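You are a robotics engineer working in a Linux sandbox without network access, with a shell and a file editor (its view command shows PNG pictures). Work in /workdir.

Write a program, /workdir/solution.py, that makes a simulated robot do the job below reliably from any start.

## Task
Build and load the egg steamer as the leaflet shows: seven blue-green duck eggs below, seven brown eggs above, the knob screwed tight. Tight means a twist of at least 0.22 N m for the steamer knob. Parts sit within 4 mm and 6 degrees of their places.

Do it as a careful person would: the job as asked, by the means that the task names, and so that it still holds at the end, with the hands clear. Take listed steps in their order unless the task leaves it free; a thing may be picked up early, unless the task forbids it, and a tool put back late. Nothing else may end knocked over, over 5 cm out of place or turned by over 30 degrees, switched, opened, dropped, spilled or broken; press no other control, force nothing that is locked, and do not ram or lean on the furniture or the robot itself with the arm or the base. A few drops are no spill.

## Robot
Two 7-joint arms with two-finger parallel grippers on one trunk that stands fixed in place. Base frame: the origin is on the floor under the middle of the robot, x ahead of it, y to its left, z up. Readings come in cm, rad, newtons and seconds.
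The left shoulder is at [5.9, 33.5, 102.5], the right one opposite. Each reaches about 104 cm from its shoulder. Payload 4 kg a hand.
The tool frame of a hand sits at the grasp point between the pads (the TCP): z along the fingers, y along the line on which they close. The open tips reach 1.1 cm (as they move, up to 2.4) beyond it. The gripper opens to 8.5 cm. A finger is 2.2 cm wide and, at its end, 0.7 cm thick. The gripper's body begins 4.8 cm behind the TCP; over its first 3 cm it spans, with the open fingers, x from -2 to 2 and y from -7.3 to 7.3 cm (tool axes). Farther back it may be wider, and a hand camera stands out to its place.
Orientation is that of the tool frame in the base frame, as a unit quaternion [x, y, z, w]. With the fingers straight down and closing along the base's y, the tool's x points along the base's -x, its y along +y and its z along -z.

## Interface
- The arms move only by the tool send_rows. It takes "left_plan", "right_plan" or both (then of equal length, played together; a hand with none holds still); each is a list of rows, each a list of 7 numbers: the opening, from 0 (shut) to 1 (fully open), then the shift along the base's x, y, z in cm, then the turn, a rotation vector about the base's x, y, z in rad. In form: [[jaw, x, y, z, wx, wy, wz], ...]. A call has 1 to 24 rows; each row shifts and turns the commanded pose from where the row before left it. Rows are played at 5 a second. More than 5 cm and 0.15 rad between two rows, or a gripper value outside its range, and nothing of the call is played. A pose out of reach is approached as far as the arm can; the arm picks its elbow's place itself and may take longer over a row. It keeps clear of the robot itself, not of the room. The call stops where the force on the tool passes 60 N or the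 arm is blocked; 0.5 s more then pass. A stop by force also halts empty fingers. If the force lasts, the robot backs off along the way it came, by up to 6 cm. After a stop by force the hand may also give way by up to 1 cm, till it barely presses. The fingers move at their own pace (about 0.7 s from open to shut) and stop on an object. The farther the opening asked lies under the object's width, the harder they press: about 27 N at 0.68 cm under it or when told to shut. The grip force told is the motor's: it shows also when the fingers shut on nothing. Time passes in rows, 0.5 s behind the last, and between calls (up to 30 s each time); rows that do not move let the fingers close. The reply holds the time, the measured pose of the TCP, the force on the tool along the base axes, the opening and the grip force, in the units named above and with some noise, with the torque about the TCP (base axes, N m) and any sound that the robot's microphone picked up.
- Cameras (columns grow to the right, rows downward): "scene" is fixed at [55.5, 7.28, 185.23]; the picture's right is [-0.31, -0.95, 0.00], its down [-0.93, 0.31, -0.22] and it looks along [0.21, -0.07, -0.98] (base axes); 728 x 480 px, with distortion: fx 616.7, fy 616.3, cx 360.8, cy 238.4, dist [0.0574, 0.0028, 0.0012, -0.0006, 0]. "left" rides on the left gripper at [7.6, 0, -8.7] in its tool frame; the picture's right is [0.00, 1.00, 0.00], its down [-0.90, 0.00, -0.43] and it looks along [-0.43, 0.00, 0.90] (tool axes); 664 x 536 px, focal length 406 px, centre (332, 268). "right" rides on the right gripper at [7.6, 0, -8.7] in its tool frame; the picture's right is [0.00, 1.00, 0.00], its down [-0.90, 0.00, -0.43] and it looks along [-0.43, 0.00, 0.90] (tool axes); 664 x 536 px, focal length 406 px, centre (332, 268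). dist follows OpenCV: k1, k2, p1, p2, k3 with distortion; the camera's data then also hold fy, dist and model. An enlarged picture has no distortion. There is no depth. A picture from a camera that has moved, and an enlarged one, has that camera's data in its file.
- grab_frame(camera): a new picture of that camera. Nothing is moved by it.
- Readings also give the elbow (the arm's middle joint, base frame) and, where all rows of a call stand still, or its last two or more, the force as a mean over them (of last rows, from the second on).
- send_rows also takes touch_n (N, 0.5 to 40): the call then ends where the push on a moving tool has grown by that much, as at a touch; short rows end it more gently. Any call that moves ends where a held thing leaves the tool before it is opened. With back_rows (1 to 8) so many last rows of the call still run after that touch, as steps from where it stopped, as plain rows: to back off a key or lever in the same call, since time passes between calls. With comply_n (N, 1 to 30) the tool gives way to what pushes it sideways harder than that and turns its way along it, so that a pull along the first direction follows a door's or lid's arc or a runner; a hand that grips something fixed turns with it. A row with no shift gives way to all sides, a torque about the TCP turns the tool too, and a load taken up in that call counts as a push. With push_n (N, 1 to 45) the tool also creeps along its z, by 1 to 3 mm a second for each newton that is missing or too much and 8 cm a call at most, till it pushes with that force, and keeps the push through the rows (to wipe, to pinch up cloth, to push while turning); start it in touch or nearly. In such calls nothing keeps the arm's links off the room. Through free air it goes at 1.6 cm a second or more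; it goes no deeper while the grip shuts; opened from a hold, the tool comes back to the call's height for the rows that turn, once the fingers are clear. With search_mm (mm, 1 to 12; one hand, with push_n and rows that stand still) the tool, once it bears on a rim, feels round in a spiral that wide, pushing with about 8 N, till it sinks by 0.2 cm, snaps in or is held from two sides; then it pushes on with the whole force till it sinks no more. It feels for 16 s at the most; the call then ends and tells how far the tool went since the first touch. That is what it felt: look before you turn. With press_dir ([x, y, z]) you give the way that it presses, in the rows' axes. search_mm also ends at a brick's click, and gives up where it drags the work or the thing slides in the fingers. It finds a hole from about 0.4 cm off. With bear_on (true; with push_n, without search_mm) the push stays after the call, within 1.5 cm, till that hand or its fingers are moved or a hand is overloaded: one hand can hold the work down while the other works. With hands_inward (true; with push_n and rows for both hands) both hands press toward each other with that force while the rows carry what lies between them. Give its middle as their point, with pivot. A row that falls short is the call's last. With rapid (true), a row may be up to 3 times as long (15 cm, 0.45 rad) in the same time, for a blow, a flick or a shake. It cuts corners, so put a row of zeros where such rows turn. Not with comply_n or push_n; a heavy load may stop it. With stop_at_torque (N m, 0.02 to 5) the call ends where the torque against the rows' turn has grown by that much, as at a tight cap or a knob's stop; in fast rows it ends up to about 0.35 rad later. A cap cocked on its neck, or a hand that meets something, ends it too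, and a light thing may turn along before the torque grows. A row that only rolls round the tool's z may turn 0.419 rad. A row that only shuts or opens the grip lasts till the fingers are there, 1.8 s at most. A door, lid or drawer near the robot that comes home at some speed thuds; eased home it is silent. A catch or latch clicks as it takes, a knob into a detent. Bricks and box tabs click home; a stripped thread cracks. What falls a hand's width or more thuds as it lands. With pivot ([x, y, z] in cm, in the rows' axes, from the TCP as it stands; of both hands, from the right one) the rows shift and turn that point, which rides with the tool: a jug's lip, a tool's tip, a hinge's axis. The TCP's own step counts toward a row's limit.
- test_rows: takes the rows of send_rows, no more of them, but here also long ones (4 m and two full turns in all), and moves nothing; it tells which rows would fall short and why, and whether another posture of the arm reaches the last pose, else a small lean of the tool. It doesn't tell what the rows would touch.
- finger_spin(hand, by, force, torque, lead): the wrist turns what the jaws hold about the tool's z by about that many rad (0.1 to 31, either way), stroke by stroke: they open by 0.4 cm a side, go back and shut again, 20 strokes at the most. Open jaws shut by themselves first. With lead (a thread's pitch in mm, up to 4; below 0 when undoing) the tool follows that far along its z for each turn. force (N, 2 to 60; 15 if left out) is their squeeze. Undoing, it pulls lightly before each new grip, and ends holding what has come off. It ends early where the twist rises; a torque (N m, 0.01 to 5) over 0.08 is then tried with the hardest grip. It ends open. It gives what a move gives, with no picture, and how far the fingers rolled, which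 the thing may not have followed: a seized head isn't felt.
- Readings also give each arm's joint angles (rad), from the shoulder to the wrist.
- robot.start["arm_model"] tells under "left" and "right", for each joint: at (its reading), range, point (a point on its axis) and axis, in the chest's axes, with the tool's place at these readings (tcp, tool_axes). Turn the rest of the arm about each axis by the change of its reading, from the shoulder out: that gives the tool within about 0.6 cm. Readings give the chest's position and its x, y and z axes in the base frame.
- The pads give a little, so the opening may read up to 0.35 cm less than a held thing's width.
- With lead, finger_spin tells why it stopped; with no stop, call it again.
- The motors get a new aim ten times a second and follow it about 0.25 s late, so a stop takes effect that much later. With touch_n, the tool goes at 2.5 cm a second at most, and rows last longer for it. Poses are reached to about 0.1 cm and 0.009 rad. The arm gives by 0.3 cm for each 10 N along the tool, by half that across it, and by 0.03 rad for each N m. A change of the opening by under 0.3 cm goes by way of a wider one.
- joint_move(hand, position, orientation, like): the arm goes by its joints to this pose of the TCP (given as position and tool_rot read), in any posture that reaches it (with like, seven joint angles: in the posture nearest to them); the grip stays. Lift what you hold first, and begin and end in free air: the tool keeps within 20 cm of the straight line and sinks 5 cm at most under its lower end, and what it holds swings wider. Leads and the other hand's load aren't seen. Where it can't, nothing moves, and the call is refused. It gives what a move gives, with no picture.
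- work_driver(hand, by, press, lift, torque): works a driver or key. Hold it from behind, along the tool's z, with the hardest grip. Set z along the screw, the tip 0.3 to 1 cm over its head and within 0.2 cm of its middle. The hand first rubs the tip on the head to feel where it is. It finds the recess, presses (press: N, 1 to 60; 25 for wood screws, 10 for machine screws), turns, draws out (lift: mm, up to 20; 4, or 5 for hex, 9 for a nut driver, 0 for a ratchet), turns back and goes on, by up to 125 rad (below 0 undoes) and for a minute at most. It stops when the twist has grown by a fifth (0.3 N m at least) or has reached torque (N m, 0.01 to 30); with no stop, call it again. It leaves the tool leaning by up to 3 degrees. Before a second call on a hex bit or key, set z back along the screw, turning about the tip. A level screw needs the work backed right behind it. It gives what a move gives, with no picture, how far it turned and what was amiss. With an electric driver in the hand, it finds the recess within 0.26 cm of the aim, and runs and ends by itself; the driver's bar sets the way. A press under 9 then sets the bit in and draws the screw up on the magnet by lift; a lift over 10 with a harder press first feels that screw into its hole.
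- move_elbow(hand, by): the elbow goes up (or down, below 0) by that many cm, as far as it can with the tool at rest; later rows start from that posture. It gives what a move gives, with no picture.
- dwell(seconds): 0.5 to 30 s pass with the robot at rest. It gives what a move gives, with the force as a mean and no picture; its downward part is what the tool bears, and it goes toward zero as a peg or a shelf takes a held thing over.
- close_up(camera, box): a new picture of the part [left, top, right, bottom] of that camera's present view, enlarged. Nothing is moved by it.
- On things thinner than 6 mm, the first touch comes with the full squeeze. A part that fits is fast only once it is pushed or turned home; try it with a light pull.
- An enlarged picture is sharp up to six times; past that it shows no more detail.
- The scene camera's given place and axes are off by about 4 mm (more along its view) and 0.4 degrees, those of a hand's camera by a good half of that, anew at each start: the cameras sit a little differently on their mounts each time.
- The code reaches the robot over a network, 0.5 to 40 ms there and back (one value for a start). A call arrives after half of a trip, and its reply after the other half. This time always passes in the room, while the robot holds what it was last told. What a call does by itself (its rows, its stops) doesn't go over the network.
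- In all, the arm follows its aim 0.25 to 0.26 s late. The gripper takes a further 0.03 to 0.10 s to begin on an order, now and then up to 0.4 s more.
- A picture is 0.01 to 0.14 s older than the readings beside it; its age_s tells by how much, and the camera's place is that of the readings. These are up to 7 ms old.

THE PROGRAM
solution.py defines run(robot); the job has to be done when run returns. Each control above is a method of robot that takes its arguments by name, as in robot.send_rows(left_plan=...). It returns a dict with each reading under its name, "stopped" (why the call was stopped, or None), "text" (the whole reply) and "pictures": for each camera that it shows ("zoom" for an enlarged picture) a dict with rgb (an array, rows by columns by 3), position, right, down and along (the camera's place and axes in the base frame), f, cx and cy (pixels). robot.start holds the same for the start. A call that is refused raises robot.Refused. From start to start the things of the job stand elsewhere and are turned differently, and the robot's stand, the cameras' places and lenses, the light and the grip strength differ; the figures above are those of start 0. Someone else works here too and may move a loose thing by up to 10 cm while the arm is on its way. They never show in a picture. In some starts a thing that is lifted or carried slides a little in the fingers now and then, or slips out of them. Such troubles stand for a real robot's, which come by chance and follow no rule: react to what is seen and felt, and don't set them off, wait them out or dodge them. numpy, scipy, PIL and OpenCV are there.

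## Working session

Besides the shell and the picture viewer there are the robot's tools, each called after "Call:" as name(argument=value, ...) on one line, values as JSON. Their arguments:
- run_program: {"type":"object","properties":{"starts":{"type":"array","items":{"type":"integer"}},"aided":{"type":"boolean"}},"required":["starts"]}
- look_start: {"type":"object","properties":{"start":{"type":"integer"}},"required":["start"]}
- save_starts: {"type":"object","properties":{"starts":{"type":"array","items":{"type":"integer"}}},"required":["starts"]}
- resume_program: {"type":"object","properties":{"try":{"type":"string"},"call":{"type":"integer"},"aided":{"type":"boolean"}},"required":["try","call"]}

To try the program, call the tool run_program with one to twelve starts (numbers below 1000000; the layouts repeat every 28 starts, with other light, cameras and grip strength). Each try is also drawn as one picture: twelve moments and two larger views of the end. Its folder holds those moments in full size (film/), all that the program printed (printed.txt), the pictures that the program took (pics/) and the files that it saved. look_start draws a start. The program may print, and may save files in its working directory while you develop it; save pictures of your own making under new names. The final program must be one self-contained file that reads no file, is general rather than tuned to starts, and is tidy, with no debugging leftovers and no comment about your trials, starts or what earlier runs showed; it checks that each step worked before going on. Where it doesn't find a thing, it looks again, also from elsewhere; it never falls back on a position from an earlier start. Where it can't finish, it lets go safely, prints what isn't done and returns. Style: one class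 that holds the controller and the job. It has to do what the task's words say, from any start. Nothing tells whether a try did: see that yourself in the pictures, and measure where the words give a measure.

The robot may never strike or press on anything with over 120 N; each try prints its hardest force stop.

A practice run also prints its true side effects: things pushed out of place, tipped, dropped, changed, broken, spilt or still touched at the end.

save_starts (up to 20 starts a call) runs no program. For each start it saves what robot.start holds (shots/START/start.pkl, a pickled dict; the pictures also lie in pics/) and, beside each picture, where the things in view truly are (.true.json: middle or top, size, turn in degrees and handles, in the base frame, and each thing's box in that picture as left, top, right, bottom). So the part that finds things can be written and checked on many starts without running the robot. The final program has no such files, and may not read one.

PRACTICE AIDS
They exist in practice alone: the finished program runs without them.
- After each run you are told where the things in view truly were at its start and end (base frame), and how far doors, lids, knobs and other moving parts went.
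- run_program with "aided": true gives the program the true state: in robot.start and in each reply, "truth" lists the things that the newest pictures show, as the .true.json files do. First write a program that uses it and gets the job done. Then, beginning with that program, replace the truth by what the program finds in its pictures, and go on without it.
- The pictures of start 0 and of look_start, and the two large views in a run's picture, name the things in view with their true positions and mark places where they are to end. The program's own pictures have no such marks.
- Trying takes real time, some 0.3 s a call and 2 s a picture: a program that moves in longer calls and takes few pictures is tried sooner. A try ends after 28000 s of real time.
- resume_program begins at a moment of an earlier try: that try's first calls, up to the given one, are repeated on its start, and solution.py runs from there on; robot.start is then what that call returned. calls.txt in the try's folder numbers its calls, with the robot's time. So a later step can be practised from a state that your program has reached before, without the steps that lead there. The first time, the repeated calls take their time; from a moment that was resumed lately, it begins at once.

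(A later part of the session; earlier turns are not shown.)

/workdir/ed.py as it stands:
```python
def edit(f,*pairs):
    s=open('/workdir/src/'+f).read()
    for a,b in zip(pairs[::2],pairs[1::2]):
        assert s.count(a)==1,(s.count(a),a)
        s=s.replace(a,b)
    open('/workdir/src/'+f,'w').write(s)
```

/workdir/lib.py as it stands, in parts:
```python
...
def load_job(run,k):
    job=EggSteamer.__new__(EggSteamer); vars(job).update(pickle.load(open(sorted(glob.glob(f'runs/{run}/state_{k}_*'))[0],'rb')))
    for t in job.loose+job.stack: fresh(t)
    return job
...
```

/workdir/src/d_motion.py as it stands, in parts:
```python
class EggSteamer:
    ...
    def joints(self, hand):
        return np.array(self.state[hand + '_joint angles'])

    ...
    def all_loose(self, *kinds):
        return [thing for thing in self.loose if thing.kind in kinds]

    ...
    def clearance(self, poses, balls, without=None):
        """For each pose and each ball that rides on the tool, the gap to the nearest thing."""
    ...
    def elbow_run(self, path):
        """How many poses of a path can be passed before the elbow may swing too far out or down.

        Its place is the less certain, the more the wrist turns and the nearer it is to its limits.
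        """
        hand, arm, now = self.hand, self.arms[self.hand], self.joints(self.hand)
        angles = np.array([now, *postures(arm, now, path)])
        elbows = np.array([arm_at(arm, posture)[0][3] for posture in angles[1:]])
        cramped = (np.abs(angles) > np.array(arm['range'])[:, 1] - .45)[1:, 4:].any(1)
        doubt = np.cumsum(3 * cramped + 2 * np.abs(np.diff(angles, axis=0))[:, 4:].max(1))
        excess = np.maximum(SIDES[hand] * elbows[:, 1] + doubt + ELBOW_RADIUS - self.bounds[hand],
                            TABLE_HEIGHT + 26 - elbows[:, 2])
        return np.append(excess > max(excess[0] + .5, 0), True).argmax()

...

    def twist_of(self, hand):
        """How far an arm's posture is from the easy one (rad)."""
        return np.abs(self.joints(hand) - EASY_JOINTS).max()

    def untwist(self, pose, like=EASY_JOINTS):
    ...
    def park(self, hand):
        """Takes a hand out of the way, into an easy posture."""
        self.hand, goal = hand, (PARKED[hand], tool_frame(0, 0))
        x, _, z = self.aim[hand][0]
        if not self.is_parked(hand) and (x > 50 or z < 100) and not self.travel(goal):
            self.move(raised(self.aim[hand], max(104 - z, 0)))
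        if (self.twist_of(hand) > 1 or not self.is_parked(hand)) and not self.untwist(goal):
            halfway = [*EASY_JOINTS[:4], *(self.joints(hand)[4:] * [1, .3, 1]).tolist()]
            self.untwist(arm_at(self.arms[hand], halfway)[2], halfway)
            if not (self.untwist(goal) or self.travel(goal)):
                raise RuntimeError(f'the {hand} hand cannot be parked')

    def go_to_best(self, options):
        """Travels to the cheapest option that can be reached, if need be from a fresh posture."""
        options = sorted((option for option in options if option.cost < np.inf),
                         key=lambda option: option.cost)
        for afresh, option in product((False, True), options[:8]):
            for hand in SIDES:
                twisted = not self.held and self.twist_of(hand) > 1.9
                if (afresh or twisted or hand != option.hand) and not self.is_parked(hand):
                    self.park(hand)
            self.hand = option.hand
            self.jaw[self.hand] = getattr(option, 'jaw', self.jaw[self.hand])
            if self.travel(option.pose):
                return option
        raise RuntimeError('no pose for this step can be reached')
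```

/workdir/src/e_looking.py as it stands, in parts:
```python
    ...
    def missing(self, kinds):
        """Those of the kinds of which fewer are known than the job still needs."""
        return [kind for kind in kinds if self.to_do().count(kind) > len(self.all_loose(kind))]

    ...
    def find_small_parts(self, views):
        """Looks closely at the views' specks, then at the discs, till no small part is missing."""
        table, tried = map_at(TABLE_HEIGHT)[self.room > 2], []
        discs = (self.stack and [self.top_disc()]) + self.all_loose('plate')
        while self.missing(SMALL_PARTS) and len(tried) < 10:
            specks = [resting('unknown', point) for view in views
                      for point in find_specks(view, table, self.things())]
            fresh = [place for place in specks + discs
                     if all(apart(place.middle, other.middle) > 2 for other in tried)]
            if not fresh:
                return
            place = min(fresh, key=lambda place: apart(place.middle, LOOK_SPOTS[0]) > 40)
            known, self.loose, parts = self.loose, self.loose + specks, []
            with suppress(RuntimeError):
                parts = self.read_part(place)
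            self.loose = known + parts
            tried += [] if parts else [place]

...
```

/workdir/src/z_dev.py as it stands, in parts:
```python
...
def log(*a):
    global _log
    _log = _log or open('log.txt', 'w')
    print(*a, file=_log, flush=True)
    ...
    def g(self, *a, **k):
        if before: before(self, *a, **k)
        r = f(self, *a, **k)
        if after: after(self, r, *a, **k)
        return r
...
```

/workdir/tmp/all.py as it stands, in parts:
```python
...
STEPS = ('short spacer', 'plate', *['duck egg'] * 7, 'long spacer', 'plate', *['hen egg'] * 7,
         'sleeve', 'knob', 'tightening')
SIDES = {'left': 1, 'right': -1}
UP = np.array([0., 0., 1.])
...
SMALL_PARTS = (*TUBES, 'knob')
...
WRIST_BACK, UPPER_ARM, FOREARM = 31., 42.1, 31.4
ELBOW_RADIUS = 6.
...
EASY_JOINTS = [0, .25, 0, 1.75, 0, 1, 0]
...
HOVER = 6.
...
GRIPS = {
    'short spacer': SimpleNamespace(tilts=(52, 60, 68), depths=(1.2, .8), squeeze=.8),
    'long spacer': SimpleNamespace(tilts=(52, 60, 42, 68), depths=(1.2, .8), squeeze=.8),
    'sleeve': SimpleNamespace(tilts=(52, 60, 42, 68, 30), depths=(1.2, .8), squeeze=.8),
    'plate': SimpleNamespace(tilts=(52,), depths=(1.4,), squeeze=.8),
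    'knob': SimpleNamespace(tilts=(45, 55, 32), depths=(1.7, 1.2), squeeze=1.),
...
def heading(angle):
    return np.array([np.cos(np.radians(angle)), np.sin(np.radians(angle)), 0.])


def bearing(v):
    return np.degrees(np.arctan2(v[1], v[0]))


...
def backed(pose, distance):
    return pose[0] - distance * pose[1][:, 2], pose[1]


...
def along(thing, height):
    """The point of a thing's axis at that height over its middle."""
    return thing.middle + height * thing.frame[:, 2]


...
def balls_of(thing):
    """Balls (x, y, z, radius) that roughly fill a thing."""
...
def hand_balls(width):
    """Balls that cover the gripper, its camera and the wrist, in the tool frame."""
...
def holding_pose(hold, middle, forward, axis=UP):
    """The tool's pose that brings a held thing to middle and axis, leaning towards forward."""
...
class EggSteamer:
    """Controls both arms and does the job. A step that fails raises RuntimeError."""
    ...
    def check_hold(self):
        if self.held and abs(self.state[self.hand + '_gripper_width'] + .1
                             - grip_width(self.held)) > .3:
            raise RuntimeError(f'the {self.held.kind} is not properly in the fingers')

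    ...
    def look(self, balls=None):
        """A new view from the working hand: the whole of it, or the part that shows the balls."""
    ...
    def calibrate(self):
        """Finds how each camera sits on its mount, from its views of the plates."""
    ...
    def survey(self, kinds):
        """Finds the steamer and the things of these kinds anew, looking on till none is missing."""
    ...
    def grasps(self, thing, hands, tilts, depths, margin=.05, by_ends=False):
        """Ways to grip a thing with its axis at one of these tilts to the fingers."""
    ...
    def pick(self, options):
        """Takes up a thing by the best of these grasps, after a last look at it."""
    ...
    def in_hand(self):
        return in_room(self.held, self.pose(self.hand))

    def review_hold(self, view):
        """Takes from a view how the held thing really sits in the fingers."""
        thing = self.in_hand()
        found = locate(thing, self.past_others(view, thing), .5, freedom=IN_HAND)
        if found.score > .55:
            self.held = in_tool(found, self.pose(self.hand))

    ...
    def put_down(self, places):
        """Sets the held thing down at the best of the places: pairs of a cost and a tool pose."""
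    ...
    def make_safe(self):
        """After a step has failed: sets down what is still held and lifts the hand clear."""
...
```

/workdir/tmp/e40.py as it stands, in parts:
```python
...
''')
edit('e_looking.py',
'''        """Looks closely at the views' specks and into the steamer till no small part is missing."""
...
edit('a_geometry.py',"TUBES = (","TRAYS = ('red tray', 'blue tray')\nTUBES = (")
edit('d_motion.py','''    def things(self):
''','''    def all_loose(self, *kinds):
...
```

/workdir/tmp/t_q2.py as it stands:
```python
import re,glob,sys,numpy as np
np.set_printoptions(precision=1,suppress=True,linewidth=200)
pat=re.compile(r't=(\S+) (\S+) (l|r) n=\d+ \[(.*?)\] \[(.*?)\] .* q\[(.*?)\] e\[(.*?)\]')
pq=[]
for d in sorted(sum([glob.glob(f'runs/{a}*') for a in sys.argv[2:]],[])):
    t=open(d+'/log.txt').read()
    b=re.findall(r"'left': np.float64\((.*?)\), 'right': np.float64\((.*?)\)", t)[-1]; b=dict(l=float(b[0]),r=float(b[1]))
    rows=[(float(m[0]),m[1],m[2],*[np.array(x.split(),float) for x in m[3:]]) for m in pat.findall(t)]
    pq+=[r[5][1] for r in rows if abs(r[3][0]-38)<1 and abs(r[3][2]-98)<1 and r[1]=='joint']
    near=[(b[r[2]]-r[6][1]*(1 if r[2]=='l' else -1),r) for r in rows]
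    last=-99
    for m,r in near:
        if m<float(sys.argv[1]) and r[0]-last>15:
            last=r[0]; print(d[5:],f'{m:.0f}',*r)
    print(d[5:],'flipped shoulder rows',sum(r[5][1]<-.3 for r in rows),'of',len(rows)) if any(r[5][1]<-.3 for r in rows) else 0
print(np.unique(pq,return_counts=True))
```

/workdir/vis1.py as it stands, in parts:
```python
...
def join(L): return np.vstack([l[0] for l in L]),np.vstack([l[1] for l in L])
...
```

```bash
cd /workdir; cat > tmp/e42.py <<'E'
from ed import edit
edit('d_motion.py',
'''    def twist_of(self, hand):
        """How far an arm's posture is from the easy one (rad)."""
        return np.abs(self.joints(hand) - EASY_JOINTS).max()
''','''    def is_twisted(self, hand, limit):
        """Whether an arm is bent back at the shoulder, or that far (rad) from the easy posture."""
        angles = self.joints(hand)
        return angles[1] < 0 or np.abs(angles - EASY_JOINTS).max() > limit
''',
'''(self.twist_of(hand) > 1 or not''','''(self.is_twisted(hand, 1) or not''',
'''self.twist_of(hand) > 1.9''','''self.is_twisted(hand, 1.9)''',
'''        Its place is the less certain, the more the wrist turns and the nearer it is to its limits.
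''','''        Its place is the less certain, the more the wrist turns and the nearer joints are to an end.
''',
'''- .45)[1:, 4:].any(1)''','''- .45)[1:, [0, 2, 4, 5, 6]].any(1)''',
'''    def go_to_best(self, options):
''','''    def sprawl(self, hand, pose):
        """The cost of a pose in which a straight wrist puts the elbow near the table's side."""
        elbow = backed(pose, WRIST_BACK + FOREARM)[0]
        return max(SIDES[hand] * elbow[1] + 3 * ELBOW_RADIUS - self.bounds[hand], 0) / 12

    def go_to_best(self, options):
''',
'''                         key=lambda option: option.cost)
''','''                         key=lambda option: option.cost + self.sprawl(option.hand, option.pose))
''')
edit('e_looking.py',
'''        """Looks closely at the views' specks, then at the discs, till no small part is missing."""
''','''        """Looks closely at the views' specks, then at bare discs, till no small part is missing."""
''',
'''            fresh = [place for place in specks + discs
                     if all(''','''            fresh = [place for place in specks + discs if not place.eggs
                     and all(''')
E
./py tmp/e42.py; awk 'length>100' src/[a-w]*; cat > tmp/t_sp.py <<'E'
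from lib import *
# effect of the elbow term on the choice of egg grasps
for run in ('036_start204','036_start207','036_start208','038_start233','038_start228'):
    out=[]
    for k in (2,3,4,5,6,11,12,13,14,15):
        job=load_job(run,k); kind=STEPS[k]; eggs=job.all_loose(kind); hand='left' if kind=='duck egg' else 'right'
        o=[g for e in eggs for g in job.grasps(e,[hand],GRIPS[kind].tilts,GRIPS[kind].depths) if g.cost<np.inf]
        a=min(o,key=lambda g:g.cost); b=min(o,key=lambda g:g.cost+job.sprawl(hand,g.pose))
        gap=lambda g:job.clearance([backed(g.pose,d-HOVER) for d in (0,1.5,3.5)],hand_balls(g.jaw),g.thing).min()
        if a is not b: out.append(f'{k}: gap {gap(a):.2f}>{gap(b):.2f} spr {job.sprawl(hand,a.pose):.1f}>{job.sprawl(hand,b.pose):.1f}')
    print(run,out)
E
./py tmp/t_sp.py
```

```text
036_start204 ['2: gap 0.49>0.49 spr 1.3>0.0', '4: gap 0.49>0.49 spr 0.2>0.0', '6: gap 0.49>0.49 spr 0.7>0.0', '12: gap 0.51>0.51 spr 1.8>0.0']
036_start207 ['2: gap 0.49>0.49 spr 1.6>0.0', '4: gap 0.49>0.49 spr 0.4>0.0', '6: gap 0.49>0.49 spr 1.4>0.0', '12: gap 0.51>0.51 spr 1.5>0.0', '15: gap 0.51>0.51 spr 0.9>0.0']
036_start208 ['2: gap 0.49>0.49 spr 1.2>0.0', '6: gap 0.49>0.49 spr 1.1>0.0', '11: gap 0.51>0.51 spr 1.3>0.0', '15: gap 0.51>0.51 spr 1.1>0.0']
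038_start233 ['2: gap 0.49>0.49 spr 1.2>0.0', '6: gap 0.49>0.49 spr 1.0>0.0', '12: gap 0.51>0.51 spr 1.2>0.0', '15: gap 0.51>0.51 spr 0.7>0.0']
038_start228 ['3: gap 0.49>0.49 spr 1.3>0.0', '11: gap 0.51>0.51 spr 0.9>0.0', '13: gap 0.51>0.51 spr 0.1>0.0', '15: gap 0.51>0.51 spr 0.7>0.0']
```

```bash
cd /workdir; ./mk
```

```text
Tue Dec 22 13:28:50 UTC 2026
```

Call:
run_program(starts=[252,253,254,255,256,259,261,262], aided=true)

```text
start 252: the program ran to its end; ended at 1111 s after 629 calls; force stops 0; side effects: none; picture: runs/039_start252/film.png
truly, at the start (base frame, cm): steamer foot middle [85.1, 2.9, 83.1], turned -99.0 degrees; short spacer middle [64.8, 8.6, 75.9], turned -87.0 degrees; duck egg middle [63.1, 38.2, 77.8], turned 7.0 degrees; duck egg middle [62.9, 32.0, 77.8], turned -11.0 degrees; duck egg middle [62.7, 25.8, 77.8], turned 7.0 degrees; duck egg middle [62.5, 19.6, 77.8], turned 22.0 degrees; duck egg middle [68.6, 34.9, 77.9], turned 5.0 degrees; duck egg middle [68.4, 28.7, 77.8], turned 178.0 degrees; duck egg middle [68.2, 22.5, 77.9], turned -8.0 degrees; egg plate middle [87.5, 29.3, 75.0], turned 8.0 degrees; long spacer middle [70.0, -10.2, 76.7], turned 82.0 degrees; hen egg middle [63.0, -20.5, 77.4], turned 86.0 degrees; hen egg middle [62.5, -26.7, 77.5], turned -47.0 degrees; hen egg middle [62.1, -32.9, 77.5], turned 39.0 degrees; hen egg middle [61.7, -39.1, 77.4], turned -151.0 degrees; hen egg middle [68.3, -24.0, 77.5], turned 16.0 degrees
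truly, at the end (base frame, cm): steamer foot middle [85.1, 3.0, 83.1], turned -99.0 degrees; duck egg middle [82.0, -3.1, 78.7], turned 28.0 degrees; duck egg middle [87.9, -3.2, 78.7], turned -21.0 degrees; duck egg middle [90.5, 7.1, 78.7], turned 137.0 degrees; duck egg middle [85.2, 9.7, 78.7], turned 112.0 degrees; duck egg middle [79.8, 7.3, 78.7], turned 105.0 degrees; duck egg middle [78.4, 1.5, 78.7], turned 62.0 degrees; duck egg middle [91.6, 1.3, 78.7], turned -16.0 degrees; egg plate middle [85.1, 2.9, 78.0], turned -78.0 degrees; long spacer middle [85.1, 2.9, 81.7], turned -31.0 degrees; hen egg middle [82.1, -3.1, 85.8], turned -68.0 degrees; hen egg middle [88.0, -3.2, 85.9], turned 20.0 degrees; hen egg middle [90.5, 7.2, 85.8], turned -44.0 degrees; hen egg middle [85.2, 9.8, 85.8], turned 63.0 degrees; hen egg middle [91.7, 1.4, 85.8], turned -15.0 degrees; hen egg middle [79.8, 7.3, 85.8], turned 116.0 degrees
The steamer is built.

start 253: the program ran to its end; ended at 1200 s after 680 calls; force stops 0; side effects: none; picture: runs/039_start253/film.png
truly, at the start (base frame, cm): steamer foot middle [75.8, 3.0, 83.1], turned -89.0 degrees; short spacer middle [71.8, 19.9, 75.1], turned 1.0 degrees; duck egg middle [58.1, 38.6, 77.8], turned 9.0 degrees; duck egg middle [58.1, 32.4, 77.8], turned -9.0 degrees; duck egg middle [58.2, 26.2, 77.8], turned 9.0 degrees; duck egg middle [58.3, 20.0, 77.8], turned 24.0 degrees; duck egg middle [63.7, 35.6, 77.9], turned 7.0 degrees; duck egg middle [63.8, 29.4, 77.8], turned -180.0 degrees; duck egg middle [63.8, 23.2, 77.9], turned -6.0 degrees; egg plate middle [81.1, 41.5, 75.0], turned 110.0 degrees; long spacer middle [54.7, 8.2, 76.7], turned 16.0 degrees; hen egg middle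 [55.8, -12.5, 77.4], turned 90.0 degrees; hen egg middle [55.8, -18.7, 77.5], turned -43.0 degrees; hen egg middle [55.9, -24.9, 77.5], turned 43.0 degrees; hen egg middle [55.9, -31.1, 77.4], turned -146.0 degrees; hen egg middle [61.4, -15.5, 77.5], turned 20.0 degrees
truly, at the end (base frame, cm): steamer foot middle [75.8, 3.0, 83.1], turned -89.0 degrees; short spacer middle [75.8, 3.0, 75.9], turned 63.0 degrees; duck egg middle [81.2, 7.0, 78.7], turned 77.0 degrees; duck egg middle [82.3, 1.2, 78.7], turned 15.0 degrees; duck egg middle [78.4, -3.2, 78.8], turned -59.0 degrees; duck egg middle [76.0, 9.8, 78.7], turned 133.0 degrees; duck egg middle [70.6, 7.4, 78.8], turned -81.0 degrees; duck egg middle [69.1, 1.7, 78.7], turned 161.0 degrees; duck egg middle [72.6, -3.0, 78.7], turned -89.0 degrees; egg plate middle [75.7, 3.0, 78.0], turned 24.0 degrees; long spacer middle [75.8, 3.0, 81.7], turned -124.0 degrees; hen egg middle [78.4, -3.3, 85.8], turned -68.0 degrees; hen egg middle [82.3, 1.0, 85.8], turned 58.0 degrees; hen egg middle [76.2, 9.8, 85.8], turned 42.0 degrees; hen egg middle [72.5, -3.0, 85.8], turned -124.0 degrees; hen egg middle [81.4, 6.9, 85.8], turned 57.0 degrees
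Setback: the plate is not where it was expected.
The steamer is built.

start 254: the program ran to its end; ended at 1122 s after 636 calls; force stops 0; side effects: none; picture: runs/039_start254/film.png
truly, at the start (base frame, cm): steamer foot middle [82.8, 5.4, 83.1], turned -84.0 degrees; short spacer middle [57.5, 29.0, 75.1], turned -120.0 degrees; duck egg middle [63.1, 40.8, 77.8], turned 9.0 degrees; duck egg middle [63.1, 34.6, 77.8], turned -9.0 degrees; duck egg middle [63.1, 28.4, 77.8], turned 9.0 degrees; duck egg middle [63.1, 22.2, 77.8], turned 24.0 degrees; duck egg middle [68.7, 37.7, 77.9], turned 6.0 degrees; duck egg middle [68.7, 31.5, 77.8], turned 180.0 degrees; duck egg middle [68.7, 25.3, 77.9], turned -6.0 degrees; egg plate middle [84.7, 32.2, 75.0], turned -98.0 degrees; long spacer middle [68.0, 13.5, 76.7], turned -178.0 degrees; hen egg middle [64.5, -14.4, 77.4], turned 101.0 degrees; hen egg middle [65.8, -20.5, 77.5], turned -31.0 degrees; hen egg middle [67.0, -26.6, 77.5], turned 55.0 degrees; hen egg middle [68.3, -32.6, 77.4], turned -135.0 degrees; hen egg middle [70.6, -16.3, 77.5], turned 31.0 degrees
truly, at the end (base frame, cm): steamer foot middle [82.8, 5.4, 83.1], turned -84.0 degrees; short spacer middle [82.8, 5.3, 75.9], turned -56.0 degrees; duck egg middle [79.9, -0.9, 78.7], turned -156.0 degrees; duck egg middle [85.8, -0.7, 78.7], turned -4.0 degrees; duck egg middle [88.0, 9.7, 78.7], turned 139.0 degrees; duck egg middle [82.6, 12.1, 78.7], turned 140.0 degrees; duck egg middle [77.3, 9.5, 78.7], turned -105.0 degrees; duck egg middle [76.2, 3.7, 78.7], turned -173.0 degrees; duck egg middle [89.4, 4.0, 78.7], turned -39.0 degrees; egg plate middle [82.7, 5.3, 78.0], turned 130.0 degrees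; long spacer middle [82.8, 5.3, 81.7], turned 46.0 degrees; hen egg middle [80.0, -0.8, 85.8], turned -122.0 degrees; hen egg middle [85.9, -0.6, 85.8], turned -150.0 degrees; hen egg middle [87.9, 9.8, 85.8], turned 110.0 degrees; hen egg middle [82.5, 12.2, 85.8], turned 5.0 degrees; hen egg middle [89.4, 4.1, 85.8], turned -26.0 degrees
The steamer is built.

start 255: the program ran to its end; ended at 1246 s after 694 calls; force stops 0; side effects: none; picture: runs/039_start255/film.png
truly, at the start (base frame, cm): steamer foot middle [82.6, 1.5, 83.1], turned -180.0 degrees; short spacer middle [55.0, -11.0, 75.1], turned 19.0 degrees; duck egg middle [58.5, 37.1, 77.8], turned 17.0 degrees; duck egg middle [59.4, 30.9, 77.8], turned -1.0 degrees; duck egg middle [60.3, 24.8, 77.8], turned 17.0 degrees; duck egg middle [61.1, 18.7, 77.8], turned 32.0 degrees; duck egg middle [64.5, 34.8, 77.9], turned 15.0 degrees; duck egg middle [65.4, 28.7, 77.8], turned -172.0 degrees; duck egg middle [66.2, 22.5, 77.9], turned 2.0 degrees; egg plate middle [82.9, 29.7, 75.0], turned -175.0 degrees; long spacer middle [59.0, -5.0, 77.5], turned 178.0 degrees; hen egg middle [56.1, -17.4, 77.4], turned 90.0 degrees; hen egg middle [56.2, -23.6, 77.5], turned -42.0 degrees; hen egg middle [56.3, -29.8, 77.5], turned 44.0 degrees; hen egg middle [56.4, -36.0, 77.4], turned -146.0 degrees; hen egg middle [61.8, -20.4, 77.5], turned 20.0 degrees
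truly, at the end (base frame, cm): steamer foot middle [82.6, 1.5, 83.1], turned 180.0 degrees; duck egg middle [88.1, 5.5, 78.7], turned -55.0 degrees; duck egg middle [89.2, -0.3, 78.7], turned -76.0 degrees; duck egg middle [85.3, -4.8, 78.7], turned -42.0 degrees; duck egg middle [82.9, 8.3, 78.7], turned 170.0 degrees; duck egg middle [77.5, 5.9, 78.7], turned 95.0 degrees; duck egg middle [75.9, 0.2, 78.7], turned 107.0 degrees; duck egg middle [79.4, -4.5, 78.7], turned -150.0 degrees; egg plate middle [82.6, 1.5, 78.0], turned 126.0 degrees; long spacer middle [82.7, 1.4, 81.7], turned 103.0 degrees; hen egg middle [79.5, -4.5, 85.9], turned 63.0 degrees; hen egg middle [85.4, -4.7, 85.8], turned -134.0 degrees; hen egg middle [88.1, 5.6, 85.8], turned -11.0 degrees; hen egg middle [76.0, 0.2, 85.9], turned 0.0 degrees; hen egg middle [89.2, -0.2, 85.8], turned -109.0 degrees; hen egg middle [82.8, 8.3, 85.8], turned 20.0 degrees
Setback: the plate is not properly in the fingers.
The steamer is built.

start 256: the program ran to its end; ended at 1156 s after 651 calls; force stops 0; side effects: none; picture: runs/039_start256/film.png
truly, at the start (base frame, cm): steamer foot middle [76.3, 8.9, 83.1], turned -94.0 degrees; short spacer middle [61.0, 6.1, 75.9], turned -43.0 degrees; duck egg middle [57.7, 45.9, 77.8], turned 9.0 degrees; duck egg middle [57.7, 39.7, 77.8], turned -9.0 degrees; duck egg middle [57.7, 33.5, 77.8], turned 9.0 degrees; duck egg middle [57.7, 27.3, 77.8], turned 24.0 degrees; duck egg middle [63.3, 42.8, 77.9], turned 6.0 degrees; duck egg middle [63.3, 36.6, 77.8], turned 180.0 degrees; duck egg middle [63.3, 30.4, 77.9], turned -6.0 degrees; egg plate middle [82.7, 33.7, 75.0], turned -72.0 degrees; long spacer middle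 [53.1, 15.9, 74.9], turned -88.0 degrees; hen egg middle [60.5, -7.9, 77.4], turned 88.0 degrees; hen egg middle [60.3, -14.1, 77.5], turned -45.0 degrees; hen egg middle [60.1, -20.3, 77.5], turned 41.0 degrees; hen egg middle [59.9, -26.5, 77.4], turned -148.0 degrees; hen egg middle [66.0, -11.2, 77.5], turned 18.0 degrees
truly, at the end (base frame, cm): steamer foot middle [76.3, 8.9, 83.1], turned -94.0 degrees; short spacer middle [76.4, 8.9, 75.9], turned 55.0 degrees; duck egg middle [73.8, 2.5, 78.7], turned -77.0 degrees; duck egg middle [79.7, 2.9, 78.7], turned -142.0 degrees; duck egg middle [81.3, 13.4, 78.7], turned -91.0 degrees; duck egg middle [75.8, 15.6, 78.8], turned 99.0 degrees; duck egg middle [70.7, 12.7, 78.7], turned 44.0 degrees; duck egg middle [69.8, 6.8, 78.7], turned 3.0 degrees; duck egg middle [82.9, 7.8, 78.7], turned -18.0 degrees; egg plate middle [76.3, 8.8, 78.0], turned -125.0 degrees; long spacer middle [76.4, 8.8, 81.7], turned 47.0 degrees; hen egg middle [73.9, 2.5, 85.8], turned -128.0 degrees; hen egg middle [81.2, 13.6, 85.8], turned 55.0 degrees; hen egg middle [83.0, 8.0, 85.9], turned -47.0 degrees; hen egg middle [79.7, 3.0, 85.8], turned -31.0 degrees; hen egg middle [75.7, 15.7, 85.8], turned -87.0 degrees
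The steamer is built.

start 259: the program ran to its end; ended at 1156 s after 648 calls; force stops 0; side effects: none; picture: runs/039_start259/film.png
truly, at the start (base frame, cm): steamer foot middle [75.0, -3.9, 83.1], turned -88.0 degrees; short spacer middle [60.6, 7.2, 75.1], turned 148.0 degrees; duck egg middle [57.4, 32.1, 77.8], turned 7.0 degrees; duck egg middle [57.2, 25.9, 77.8], turned -11.0 degrees; duck egg middle [57.0, 19.7, 77.8], turned 7.0 degrees; duck egg middle [56.8, 13.5, 77.8], turned 22.0 degrees; duck egg middle [62.9, 28.8, 77.9], turned 4.0 degrees; duck egg middle [62.7, 22.6, 77.8], turned 178.0 degrees; duck egg middle [62.5, 16.4, 77.9], turned -8.0 degrees; egg plate middle [82.5, 24.9, 75.0], turned 23.0 degrees; long spacer middle [59.8, 2.4, 77.5], turned -24.0 degrees; hen egg middle [64.0, -25.5, 77.4], turned 90.0 degrees; hen egg middle [64.0, -31.7, 77.5], turned -43.0 degrees; hen egg middle [64.0, -37.9, 77.5], turned 43.0 degrees; hen egg middle [64.0, -44.1, 77.4], turned -147.0 degrees; hen egg middle [69.6, -28.6, 77.5], turned 20.0 degrees
truly, at the end (base frame, cm): steamer foot middle [75.0, -3.9, 83.1], turned -89.0 degrees; short spacer middle [75.0, -3.9, 75.9], turned 164.0 degrees; duck egg middle [70.2, 0.9, 78.7], turned 145.0 degrees; duck egg middle [77.2, -10.3, 78.7], turned 12.0 degrees; duck egg middle [80.7, -0.3, 78.7], turned 115.0 degrees; duck egg middle [75.7, 2.8, 78.8], turned 112.0 degrees; duck egg middle [68.2, -4.6, 78.7], turned -19.0 degrees; duck egg middle [71.3, -9.6, 78.7], turned -57.0 degrees; duck egg middle [81.3, -6.2, 78.7], turned -21.0 degrees; egg plate middle [75.0, -3.9, 78.0], turned -84.0 degrees; long spacer middle [75.0, -3.9, 81.7], turned -99.0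 degrees; hen egg middle [77.1, -10.4, 85.8], turned -120.0 degrees; hen egg middle [81.4, -6.4, 85.8], turned 65.0 degrees; hen egg middle [76.0, 2.8, 85.8], turned 20.0 degrees; hen egg middle [70.4, 1.0, 85.8], turned -4.0 degrees; hen egg middle [80.9, -0.5, 85.8], turned 47.0 degrees
The steamer is built.

start 261: the program ran to its end; ended at 1228 s after 683 calls; force stops 0; side effects: none; picture: runs/039_start261/film.png
truly, at the start (base frame, cm): steamer foot middle [84.4, -5.5, 83.1], turned -82.0 degrees; short spacer middle [69.2, -9.5, 75.9], turned -132.0 degrees; duck egg middle [63.1, 30.8, 77.8], turned 9.0 degrees; duck egg middle [63.1, 24.6, 77.8], turned -9.0 degrees; duck egg middle [63.1, 18.4, 77.8], turned 9.0 degrees; duck egg middle [63.1, 12.2, 77.8], turned 24.0 degrees; duck egg middle [68.7, 27.7, 77.9], turned 6.0 degrees; duck egg middle [68.7, 21.5, 77.8], turned 180.0 degrees; duck egg middle [68.7, 15.3, 77.9], turned -6.0 degrees; egg plate middle [84.6, 24.3, 75.0], turned 85.0 degrees; long spacer middle [59.9, -12.9, 76.7], turned -147.0 degrees; hen egg middle [64.2, -22.9, 77.4], turned 91.0 degrees; hen egg middle [64.4, -29.1, 77.5], turned -42.0 degrees; hen egg middle [64.5, -35.3, 77.5], turned 44.0 degrees; hen egg middle [64.6, -41.5, 77.4], turned -145.0 degrees; hen egg middle [69.9, -25.9, 77.5], turned 21.0 degrees
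truly, at the end (base frame, cm): steamer foot middle [84.5, -5.5, 83.1], turned -82.0 degrees; duck egg middle [90.2, -1.8, 78.7], turned -71.0 degrees; duck egg middle [91.0, -7.7, 78.7], turned -126.0 degrees; duck egg middle [86.9, -11.9, 78.7], turned -130.0 degrees; duck egg middle [85.1, 1.2, 78.7], turned -64.0 degrees; duck egg middle [79.6, -0.9, 78.7], turned 179.0 degrees; duck egg middle [77.7, -6.5, 78.8], turned 29.0 degrees; duck egg middle [81.0, -11.4, 78.7], turned 141.0 degrees; egg plate middle [84.5, -5.6, 78.0], turned -31.0 degrees; long spacer middle [84.5, -5.6, 81.7], turned 119.0 degrees; hen egg middle [81.0, -11.3, 85.8], turned -139.0 degrees; hen egg middle [86.9, -11.9, 85.8], turned -72.0 degrees; hen egg middle [85.1, 1.3, 85.8], turned -21.0 degrees; hen egg middle [90.2, -1.8, 85.8], turned -170.0 degrees; hen egg middle [90.9, -7.6, 85.8], turned -34.0 degrees; hen egg middle [79.6, -0.8, 85.9], turned 128.0 degrees
Setback: the plate is not properly in the fingers.
The steamer is built.

start 262: the program ran to its end; ended at 1114 s after 625 calls; force stops 0; side effects: none; picture: runs/039_start262/film.png
truly, at the start (base frame, cm): steamer foot middle [79.8, -5.6, 83.1], turned -94.0 degrees; short spacer middle [65.4, 4.0, 75.1], turned 50.0 degrees; duck egg middle [55.6, 34.8, 77.8], turned 10.0 degrees; duck egg middle [55.8, 28.6, 77.8], turned -8.0 degrees; duck egg middle [55.9, 22.4, 77.8], turned 10.0 degrees; duck egg middle [56.0, 16.2, 77.8], turned 25.0 degrees; duck egg middle [61.3, 31.8, 77.9], turned 8.0 degrees; duck egg middle [61.4, 25.6, 77.8], turned -179.0 degrees; duck egg middle [61.5, 19.4, 77.9], turned -5.0 degrees; egg plate middle [79.5, 28.8, 75.0], turned -79.0 degrees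; long spacer middle [54.5, 9.9, 76.7], turned -17.0 degrees; hen egg middle [62.5, -23.7, 77.4], turned 82.0 degrees; hen egg middle [61.7, -29.8, 77.5], turned -51.0 degrees; hen egg middle [60.9, -36.0, 77.5], turned 35.0 degrees; hen egg middle [60.0, -42.1, 77.4], turned -154.0 degrees; hen egg middle [67.7, -27.5, 77.5], turned 12.0 degrees
truly, at the end (base frame, cm): steamer foot middle [79.8, -5.6, 83.1], turned -94.0 degrees; short spacer middle [79.8, -5.6, 75.9], turned 109.0 degrees; duck egg middle [75.0, -0.8, 78.7], turned 141.0 degrees; duck egg middle [81.9, -12.1, 78.7], turned -158.0 degrees; duck egg middle [85.6, -2.1, 78.7], turned 26.0 degrees; duck egg middle [80.6, 1.1, 78.8], turned 108.0 degrees; duck egg middle [73.0, -6.3, 78.7], turned -134.0 degrees; duck egg middle [76.1, -11.3, 78.7], turned -128.0 degrees; duck egg middle [86.1, -7.9, 78.7], turned -52.0 degrees; egg plate middle [79.8, -5.6, 78.0], turned 173.0 degrees; long spacer middle [79.8, -5.6, 81.7], turned -165.0 degrees; hen egg middle [76.1, -11.3, 85.8], turned -106.0 degrees; hen egg middle [85.6, -2.0, 85.8], turned -14.0 degrees; hen egg middle [86.2, -7.9, 85.8], turned -67.0 degrees; hen egg middle [82.0, -12.0, 85.8], turned -178.0 degrees; hen egg middle [80.7, 1.2, 85.9], turned -89.0 degrees
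The steamer is built.
```

```bash
cd /workdir; ./el 039 | cut -c10-; ./py tmp/t_q2.py 9 039; for s in 253 255 261; do ./tr 039_start$s 4 0 400 | sed 's/ q\[[^]]*\]//; s/ e\[[^]]*\]//; s/ T\[[^]]*\]//' | cut -c1-190; done; grep -h "^TROUBLE" runs/03[5-9]*/log.txt | grep -v "_near\|_on\|not found\|no pose" | cut -c22-75 | sort | uniq -c
```

```text
252 bounds ('71.0', '70.75') left max 50.0 right max 55.0 low 109.0 NO WAY 0 elbow moves 3 joint 9 leant 0 trouble 0
253 bounds ('77.75', '66.0') left max 58.0 right max 53.0 low 106.0 NO WAY 1 elbow moves 10 joint 11 leant 0 trouble 1
254 bounds ('75.75', '66.5') left max 66.0 right max 36.0 low 99.0 NO WAY 1 elbow moves 6 joint 11 leant 0 trouble 0
255 bounds ('70.5', '71.75') left max 57.0 right max 57.0 low 98.0 NO WAY 0 elbow moves 9 joint 16 leant 0 trouble 1
256 bounds ('77.75', '61.25') left max 58.0 right max 50.0 low 112.0 NO WAY 2 elbow moves 5 joint 12 leant 0 trouble 0
259 bounds ('65.75', '76.0') left max 49.0 right max 44.0 low 101.0 NO WAY 0 elbow moves 10 joint 12 leant 0 trouble 0
261 bounds ('65.75', '78.0') left max 55.0 right max 59.0 low 103.0 NO WAY 0 elbow moves 8 joint 13 leant 0 trouble 1
262 bounds ('65.75', '75.75') left max 55.0 right max 58.0 low 99.0 NO WAY 0 elbow moves 8 joint 10 leant 0 trouble 0
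039_start255 flipped shoulder rows 5 of 416
039_start256 flipped shoulder rows 3 of 393
039_start262 flipped shoulder rows 2 of 380
(array([0.1]), array([91]))
 t=544.7 r n=15 [ 81.44 -29.25 80.45] [ 3. 52. -0.] F[0.2, -0.2, -0.1] w4.17 
 grasp plate right cost -2.55 jaw 4.2 hold [-0.77 0. 2.03] tilt 52 of 18
 settled 0.05 cm 0.13 deg
 view 50
TROUBLE RuntimeError: the plate is not where it was expected last fit plate [ 86.81 -28.32 75. ] 0.08 [do_job, do_step, thread, take_part, pick, find]
 find plate score 0.97 at [82.93 29.65 75. ] d [-0.1 0.03 -0. ] turn [-0. 0. -0.02]
 t=246.0 l n=15 [81.92 29.94 76.83] [-15. 52. 0.] F[0.2, 0.0, -0.4] w4.19 touch_n: 4 
 t=247.5 l n=1 [81.91 29.94 76.81] [-15. 52. 0.] F[0.0, -0.3, -0.5] w2.4 
 t=249.7 l n=5 [81.86 29.91 79.79] [-15. 52. -0.] F[0.3, -0.3, 0.4] w1.83 [STOP 5 thing left the tool; the commanded pose is now the measured one]
TROUBLE RuntimeError: the plate is not properly in the fingers last fit plate [82.93 29.65 75. ] 0.97 [do_job, do_step, thread, take_part, pick, move, check_hold]
 t=565.1 r n=15 [ 94.84 -37.52 76.85] [-3. 52. 0.] F[0.4, -0.7, -0.6] w4.16 touch_n: 4 
 t=566.8 r n=1 [ 94.85 -37.45 76.88] [-3. 52. 0.] F[-0.3, 0.6, 0.2] w2.38 
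 t=568.3 r n=5 [ 94.9 -37.43 79.85] [-3. 52. 0.] F[-0.7, 0.3, -1.8] w2.38 
 t=570.8 r n=13 [ 81.2 -23.64 88.86] [ 9. 53. 1.] F[0.5, 1.5, 0.3] w1.73 [STOP 8 d thing left the tool; the commanded pose is now the measured one]
TROUBLE RuntimeError: the plate is not properly in the fingers last fit plate [ 95.93 -37.4 75. ] 0.95 [do_job, do_step, thread, start_on_rod, go_to_best, travel, follow, move, check_hold]
      1  the knob is not where it was expected last fit knob [
      2  the left hand did not get where it was sent last fit 
      1  the long spacer is not properly in the fingers last f
      1  the plate is not properly in the fingers last fit pla
      1  the plate is not where it was expected last fit plate
      2  the short spacer is not where it was expected last fi
```

```bash
cd /workdir; cat > tmp/t_pl.py <<'E'
import re,glob,sys
for d in sorted(sum([glob.glob(f'runs/{a}*') for a in sys.argv[1:]],[])):
    t=open(d+'/log.txt').read(); out=[]
    for part in t.split('    grasp ')[1:]:
        kind=part.split(' ')[0]
        if kind not in('plate','long'): continue
        m=re.search(r'n=1 .* w(\S+) g(\S+) .*\n.* F\[.*?, .*?, (.*?)\] .* w(\S+) g(\S+) ',part)
        if not m: continue
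        h=re.search(r'hold plate .* d (\[.*?\]) turn (\[.*?\])',part)
        if kind=='long': out.insert(0,f'tube g{m[2]}'); continue
        f=lambda s:' '.join('%.1f'%float(x) for x in s.strip('[]').split())
        out.append(f"w{m[1]}>{m[4]} g{m[2]}>{m[5]} "+('LOST' if 'left the tool' in part else f(h[2]) if h else ''))
    print(d[5:].replace('_start',' '),' | '.join(out))
E
./py tmp/t_pl.py 036 039 031; grep -A12 "^TROUBLE" runs/039_start255/log.txt | grep view; grep -A12 "^TROUBLE" runs/039_start261/log.txt | grep view; grep "S plate" runs/039_start2{55,61}/log.txt | cut -c15-
```

```text
031 168 tube g33.8 | w2.58>2.53 g33.7>33.8 0.3 0.0 -0.5 | w2.42>2.42 g24.3>24.6 1.5 -0.0 -1.3
031 169 tube g26.3 | w2.5>2.5 g24.0>23.4 0.2 0.1 -0.4 | w2.61>2.61 g27.2>26.8 -0.1 0.1 0.0
031 170 tube g25.8 | w2.49>2.42 g25.2>22.8 0.0 0.0 0.0 | w2.43>2.41 g26.7>19.4 0.0 0.0 0.0
031 171 tube g15.0 | w2.39>2.39 g15.1>14.7 LOST | w2.61>2.61 g26.0>25.6 0.0 -0.0 0.1 | w2.57>2.57 g23.1>22.9 0.3 0.1 -0.1
031 173 tube g29.5 | w2.57>2.57 g41.6>40.9 -0.7 0.1 0.9 | w2.39>1.6 g31.9>0.1  | w2.38>2.38 g29.5>29.5 0.2 0.1 -0.1
031 174 tube g24.0 | w2.36>2.36 g33.5>33.2 -1.1 0.1 0.8 | w2.52>2.52 g33.1>33.0 0.0 0.0 0.0
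036 197 tube g16.1 | w2.52>2.52 g22.7>23.0 0.0 0.1 -0.1 | w2.6>2.6 g22.7>22.5 0.0 -0.1 0.0
036 200 tube g21.6 | w2.39>2.39 g20.9>20.8 2.4 0.1 -2.0 | w2.56>2.56 g19.8>20.4 -0.1 0.1 -0.0
036 203 
036 204 tube g33.4 | w2.41>2.41 g32.5>32.1 -3.7 0.1 3.1 | w2.59>2.59 g33.6>33.8 -0.0 0.2 0.0
036 205 tube g24.3 | w2.4>2.4 g17.5>17.0 -1.7 0.1 1.4 | w2.39>2.39 g18.9>18.3 0.2 -0.0 -0.3
036 206 tube g29.2 | w2.44>2.39 g28.1>27.1 0.0 0.0 0.0 | w2.61>2.61 g29.6>29.2 0.0 0.0 0.0
036 207 tube g19.4 | w2.57>2.57 g28.3>27.8 0.2 -0.1 0.0 | w2.37>2.37 g23.0>22.6 -0.5 0.1 0.6
036 208 tube g27.4 | w2.53>2.53 g38.2>37.6 0.2 0.1 -0.1 | w2.55>2.55 g38.1>37.2 0.2 -0.0 -0.1
036 209 tube g32.7 | w2.6>2.6 g26.1>26.2 -0.0 0.0 -0.1 | w2.4>2.4 g32.8>32.9 0.2 0.0 0.1
039 252 tube g23.8 | w2.52>2.52 g23.9>23.7 0.7 0.1 -0.5 | w2.42>2.41 g17.5>17.2 1.3 0.2 -1.3
039 253 tube g42.7 | w2.52>2.52 g41.7>42.0 0.2 0.2 -0.2 | w4.98>4.98 g0.0>0.1  | w2.61>2.61 g42.3>42.0 0.0 0.0 0.0
039 254 tube g32.0 | w2.59>2.59 g31.3>31.0 0.1 0.2 0.1 | w2.5>2.38 g31.2>28.3 0.0 0.0 0.0
039 255 tube g20.5 | w2.4>1.83 g23.0>0.0 LOST | w2.4>2.4 g23.9>24.1 0.1 0.1 0.0 | w2.41>2.41 g23.7>23.5 -0.3 -0.1 0.2
039 256 tube g21.0 | tube g20.9 | w2.45>2.41 g27.9>21.0 2.1 0.0 -2.0 | w2.57>2.57 g28.7>27.7 0.0 0.0 0.0
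039 259 tube g28.4 | w2.48>2.42 g28.6>26.3 -2.8 -0.6 2.6 | w2.6>2.6 g22.9>23.1 -0.1 0.2 0.1
039 261 tube g27.4 | w2.6>2.6 g34.2>33.9 0.1 0.2 0.0 | w2.38>2.38 g21.2>20.5 LOST | w2.4>2.4 g21.8>22.1 -0.1 -0.0 0.2
039 262 tube g25.5 | w2.43>2.38 g19.5>15.3 0.0 0.0 0.0 | w2.61>2.61 g25.6>25.5 0.1 0.1 0.0
  view 23
  view 24
  view 51
  view 52
255/log.txt:    S plate [83.09 29.23 75.  ] yaw -8 lean 0.0 score 0.94
255/log.txt:    S plate [ 77.78 -29.73  75.  ] yaw -22 lean 0.0 score 0.93
255/log.txt:    S plate [ 77.87 -29.32  75.  ] yaw -22 lean 0.0 score 0.93
255/log.txt:    S plate [83.03 29.62 75.  ] yaw -8 lean 0.0 score 0.94
255/log.txt:    S plate [82.9  29.59 75.  ] yaw -6 lean 0.0 score 0.94
255/log.txt:    S plate [ 77.86 -29.31  75.  ] yaw -22 lean 0.0 score 0.93
261/log.txt:    S plate [84.63 23.87 75.  ] yaw -5 lean 0.0 score 0.87
261/log.txt:    S plate [ 96.58 -37.41  75.  ] yaw 6 lean 0.0 score 0.83
261/log.txt:    S plate [ 95.9  -37.43  75.  ] yaw 6 lean 0.0 score 0.84
261/log.txt:    S plate [84.65 24.15 75.  ] yaw -5 lean 0.0 score 0.89
261/log.txt:    S plate [84.38 -5.66 78.  ] yaw -114 lean 1.2 score 0.00
261/log.txt:    S plate [ 92.44 -33.68  75.  ] yaw 10 lean 0.0 score 0.86
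```

```bash
cd /workdir; cat > tmp/x_plates.py <<'E'


# ---- development: repeated plate carries
SAVE_VIEWS = False
def _job(self):
    self.survey(['plate']); self.calibrate(); self.survey(GRIPS)
    rng = np.random.default_rng(1)
    for n in range(26):
        try:
            plate = sorted(self.all_loose('plate'), key=lambda p: p.middle[1])[n // 13]
            g = GRIPS['plate']; o = [x for x in self.grasps(plate, SIDES, g.tilts, g.depths, .35) if x.cost < -1.5]
            for x in o: x.cost += rng.random()
            self.pick(o); h = self.hand
            w = self.state[h + '_gripper_width']; rod = self.stack[1]
            tip = along(rod, (rod.height + 2) / 2); f = heading(bearing(tip - self.shoulder[h])); p = holding_pose(self.held, tip, f)
            self.go_to_best([SimpleNamespace(cost=0, hand=h, pose=(p[0] + 1.2 * UP - 15.8 * f, p[1]))])
            self.review_hold(self.look(balls_of(self.in_hand())))
            self.put_down([(-9, self.source)])
            log('TRIAL ok', w)
        except RuntimeError as e:
            log('TRIAL lost', e)
            with suppress(RuntimeError): self.make_safe()
            keep = self.all_loose(*SMALL_PARTS)
            try: self.survey(['plate'])
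            except RuntimeError: break
            self.loose += keep
EggSteamer.do_job = _job
E
./mk tmp/x_plates.py; for k in short long sleeve knob; do echo -n "$k: "; grep -h -A8 "grasp $k" runs/03[69]*/log.txt | grep "n=1 " | sed 's/.* w\([0-9.]*\) .*/\1/' | sort | tr '\n' ' '; echo; done
```

```text
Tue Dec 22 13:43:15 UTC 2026
short: 1.75 1.75 1.75 1.76 1.76 1.76 1.77 1.77 1.77 1.77 1.78 1.85 1.86 1.87 1.87 1.88 1.88 1.89 1.89 1.89 1.91 1.91 4.36 
long: 1.75 1.75 1.76 1.77 1.78 1.79 1.85 1.86 1.87 1.87 1.87 1.88 1.88 1.88 1.89 1.89 1.89 
sleeve: 2.03 2.03 2.03 2.04 2.04 2.04 2.05 2.05 2.06 2.11 2.14 2.14 2.16 2.19 2.19 2.19 
knob: 3.51 3.54 3.55 3.56 3.56 3.56 3.56 3.57 3.57 3.57 3.59 3.59 3.59 3.6 3.61 3.66 
```

Call:
run_program(starts=[280,282,286], aided=true)

```text
start 280: the program ran to its end; ended at 824 s after 520 calls; force stops 0; side effects: none; picture: runs/040_start280/film.png
truly, at the start (base frame, cm): steamer foot middle [85.1, 2.9, 83.1], turned -99.0 degrees; short spacer middle [64.8, 8.6, 75.9], turned -87.0 degrees; duck egg middle [63.1, 38.2, 77.8], turned 7.0 degrees; duck egg middle [62.9, 32.0, 77.8], turned -11.0 degrees; duck egg middle [62.7, 25.8, 77.8], turned 7.0 degrees; duck egg middle [62.5, 19.6, 77.8], turned 22.0 degrees; duck egg middle [68.6, 34.9, 77.9], turned 5.0 degrees; duck egg middle [68.4, 28.7, 77.8], turned 178.0 degrees; duck egg middle [68.2, 22.5, 77.9], turned -8.0 degrees; egg plate middle [87.5, 29.3, 75.0], turned 8.0 degrees; long spacer middle [70.0, -10.2, 76.7], turned 82.0 degrees; hen egg middle [63.0, -20.5, 77.4], turned 86.0 degrees; hen egg middle [62.5, -26.7, 77.5], turned -47.0 degrees; hen egg middle [62.1, -32.9, 77.5], turned 39.0 degrees; hen egg middle [61.7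, -39.1, 77.4], turned -151.0 degrees; hen egg middle [68.3, -24.0, 77.5], turned 16.0 degrees
truly, at the end (base frame, cm): steamer foot middle [85.1, 2.9, 83.1], turned -99.0 degrees; short spacer middle [64.8, 8.6, 75.9], turned -87.0 degrees; duck egg middle [63.1, 38.2, 77.8], turned 7.0 degrees; duck egg middle [62.9, 32.0, 77.8], turned -11.0 degrees; duck egg middle [62.7, 25.8, 77.8], turned 7.0 degrees; duck egg middle [62.5, 19.6, 77.8], turned 22.0 degrees; duck egg middle [68.6, 34.9, 77.9], turned 5.0 degrees; duck egg middle [68.4, 28.7, 77.8], turned 178.0 degrees; duck egg middle [68.2, 22.5, 77.9], turned -8.0 degrees; egg plate middle [88.5, 29.2, 75.0], turned 7.0 degrees; long spacer middle [70.0, -10.2, 76.7], turned 82.0 degrees; hen egg middle [63.0, -20.5, 77.4], turned 86.0 degrees; hen egg middle [62.5, -26.7, 77.5], turned -47.0 degrees; hen egg middle [62.1, -32.9, 77.5], turned 39.0 degrees; hen egg middle [61.7, -39.1, 77.4], turned -151.0 degrees; hen egg middle [68.3, -24.0, 77.5], turned 16.0 degrees

start 282: the program ran to its end; ended at 835 s after 521 calls; force stops 0; side effects: none; picture: runs/040_start282/film.png
truly, at the start (base frame, cm): steamer foot middle [82.8, 5.4, 83.1], turned -84.0 degrees; short spacer middle [57.5, 29.0, 75.1], turned -120.0 degrees; duck egg middle [63.1, 40.8, 77.8], turned 9.0 degrees; duck egg middle [63.1, 34.6, 77.8], turned -9.0 degrees; duck egg middle [63.1, 28.4, 77.8], turned 9.0 degrees; duck egg middle [63.1, 22.2, 77.8], turned 24.0 degrees; duck egg middle [68.7, 37.7, 77.9], turned 6.0 degrees; duck egg middle [68.7, 31.5, 77.8], turned 180.0 degrees; duck egg middle [68.7, 25.3, 77.9], turned -6.0 degrees; egg plate middle [84.7, 32.2, 75.0], turned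 -98.0 degrees; long spacer middle [68.0, 13.5, 76.7], turned -178.0 degrees; hen egg middle [64.5, -14.4, 77.4], turned 101.0 degrees; hen egg middle [65.8, -20.5, 77.5], turned -31.0 degrees; hen egg middle [67.0, -26.6, 77.5], turned 55.0 degrees; hen egg middle [68.3, -32.6, 77.4], turned -135.0 degrees; hen egg middle [70.6, -16.3, 77.5], turned 31.0 degrees
truly, at the end (base frame, cm): steamer foot middle [82.8, 5.4, 83.1], turned -84.0 degrees; short spacer middle [57.5, 29.0, 75.1], turned -120.0 degrees; duck egg middle [63.1, 40.8, 77.8], turned 9.0 degrees; duck egg middle [63.1, 34.6, 77.8], turned -9.0 degrees; duck egg middle [63.1, 28.4, 77.8], turned 9.0 degrees; duck egg middle [63.1, 22.2, 77.8], turned 24.0 degrees; duck egg middle [68.7, 37.7, 77.9], turned 6.0 degrees; duck egg middle [68.7, 31.5, 77.8], turned 180.0 degrees; duck egg middle [68.7, 25.3, 77.9], turned -6.0 degrees; egg plate middle [85.3, 32.2, 75.0], turned -96.0 degrees; long spacer middle [68.0, 13.5, 76.7], turned -178.0 degrees; hen egg middle [64.5, -14.4, 77.4], turned 101.0 degrees; hen egg middle [65.8, -20.5, 77.5], turned -31.0 degrees; hen egg middle [67.0, -26.6, 77.5], turned 55.0 degrees; hen egg middle [68.3, -32.6, 77.4], turned -135.0 degrees; hen egg middle [70.6, -16.3, 77.5], turned 31.0 degrees

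start 286: the program ran to its end; ended at 819 s after 523 calls; force stops 0; side effects: none; picture: runs/040_start286/film.png
truly, at the start (base frame, cm): steamer foot middle [80.0, 5.0, 83.1], turned -90.0 degrees; short spacer middle [63.0, -4.4, 75.9], turned 81.0 degrees; duck egg middle [60.9, 40.1, 77.8], turned 9.0 degrees; duck egg middle [60.9, 33.9, 77.8], turned -9.0 degrees; duck egg middle [60.9, 27.7, 77.8], turned 9.0 degrees; duck egg middle [60.9, 21.5, 77.8], turned 24.0 degrees; duck egg middle [66.5, 37.0, 77.9], turned 7.0 degrees; duck egg middle [66.5, 30.8, 77.8], turned -180.0 degrees; duck egg middle [66.5, 24.6, 77.9], turned -6.0 degrees; egg plate middle [85.8, 35.6, 75.0], turned 27.0 degrees; long spacer middle [67.0, 3.9, 76.7], turned 110.0 degrees; hen egg middle [63.3, -16.3, 77.4], turned 88.0 degrees; hen egg middle [63.1, -22.5, 77.5], turned -44.0 degrees; hen egg middle [63.0, -28.7, 77.5], turned 42.0 degrees; hen egg middle [62.8, -34.9, 77.4], turned -148.0 degrees; hen egg middle [68.8, -19.5, 77.5], turned 18.0 degrees
truly, at the end (base frame, cm): steamer foot middle [80.0, 5.0, 83.1], turned -90.0 degrees; short spacer middle [63.0, -4.4, 75.9], turned 81.0 degrees; duck egg middle [60.9, 40.1, 77.8], turned 9.0 degrees; duck egg middle [60.9, 33.9, 77.8], turned -9.0 degrees; duck egg middle [60.9, 27.7, 77.8], turned 9.0 degrees; duck egg middle [60.9, 21.5, 77.8], turned 24.0 degrees; duck egg middle [66.5, 37.0, 77.9], turned 7.0 degrees; duck egg middle [66.5, 30.8, 77.8], turned -180.0 degrees; duck egg middle [66.5, 24.6, 77.9], turned -6.0 degrees; egg plate middle [86.3, 35.8, 75.0], turned 25.0 degrees; long spacer middle [67.0, 3.9, 76.7], turned 110.0 degrees; hen egg middle [63.3,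 -16.3, 77.4], turned 88.0 degrees; hen egg middle [63.1, -22.5, 77.5], turned -44.0 degrees; hen egg middle [63.0, -28.7, 77.5], turned 42.0 degrees; hen egg middle [62.8, -34.9, 77.4], turned -148.0 degrees; hen egg middle [68.8, -19.5, 77.5], turned 18.0 degrees
```

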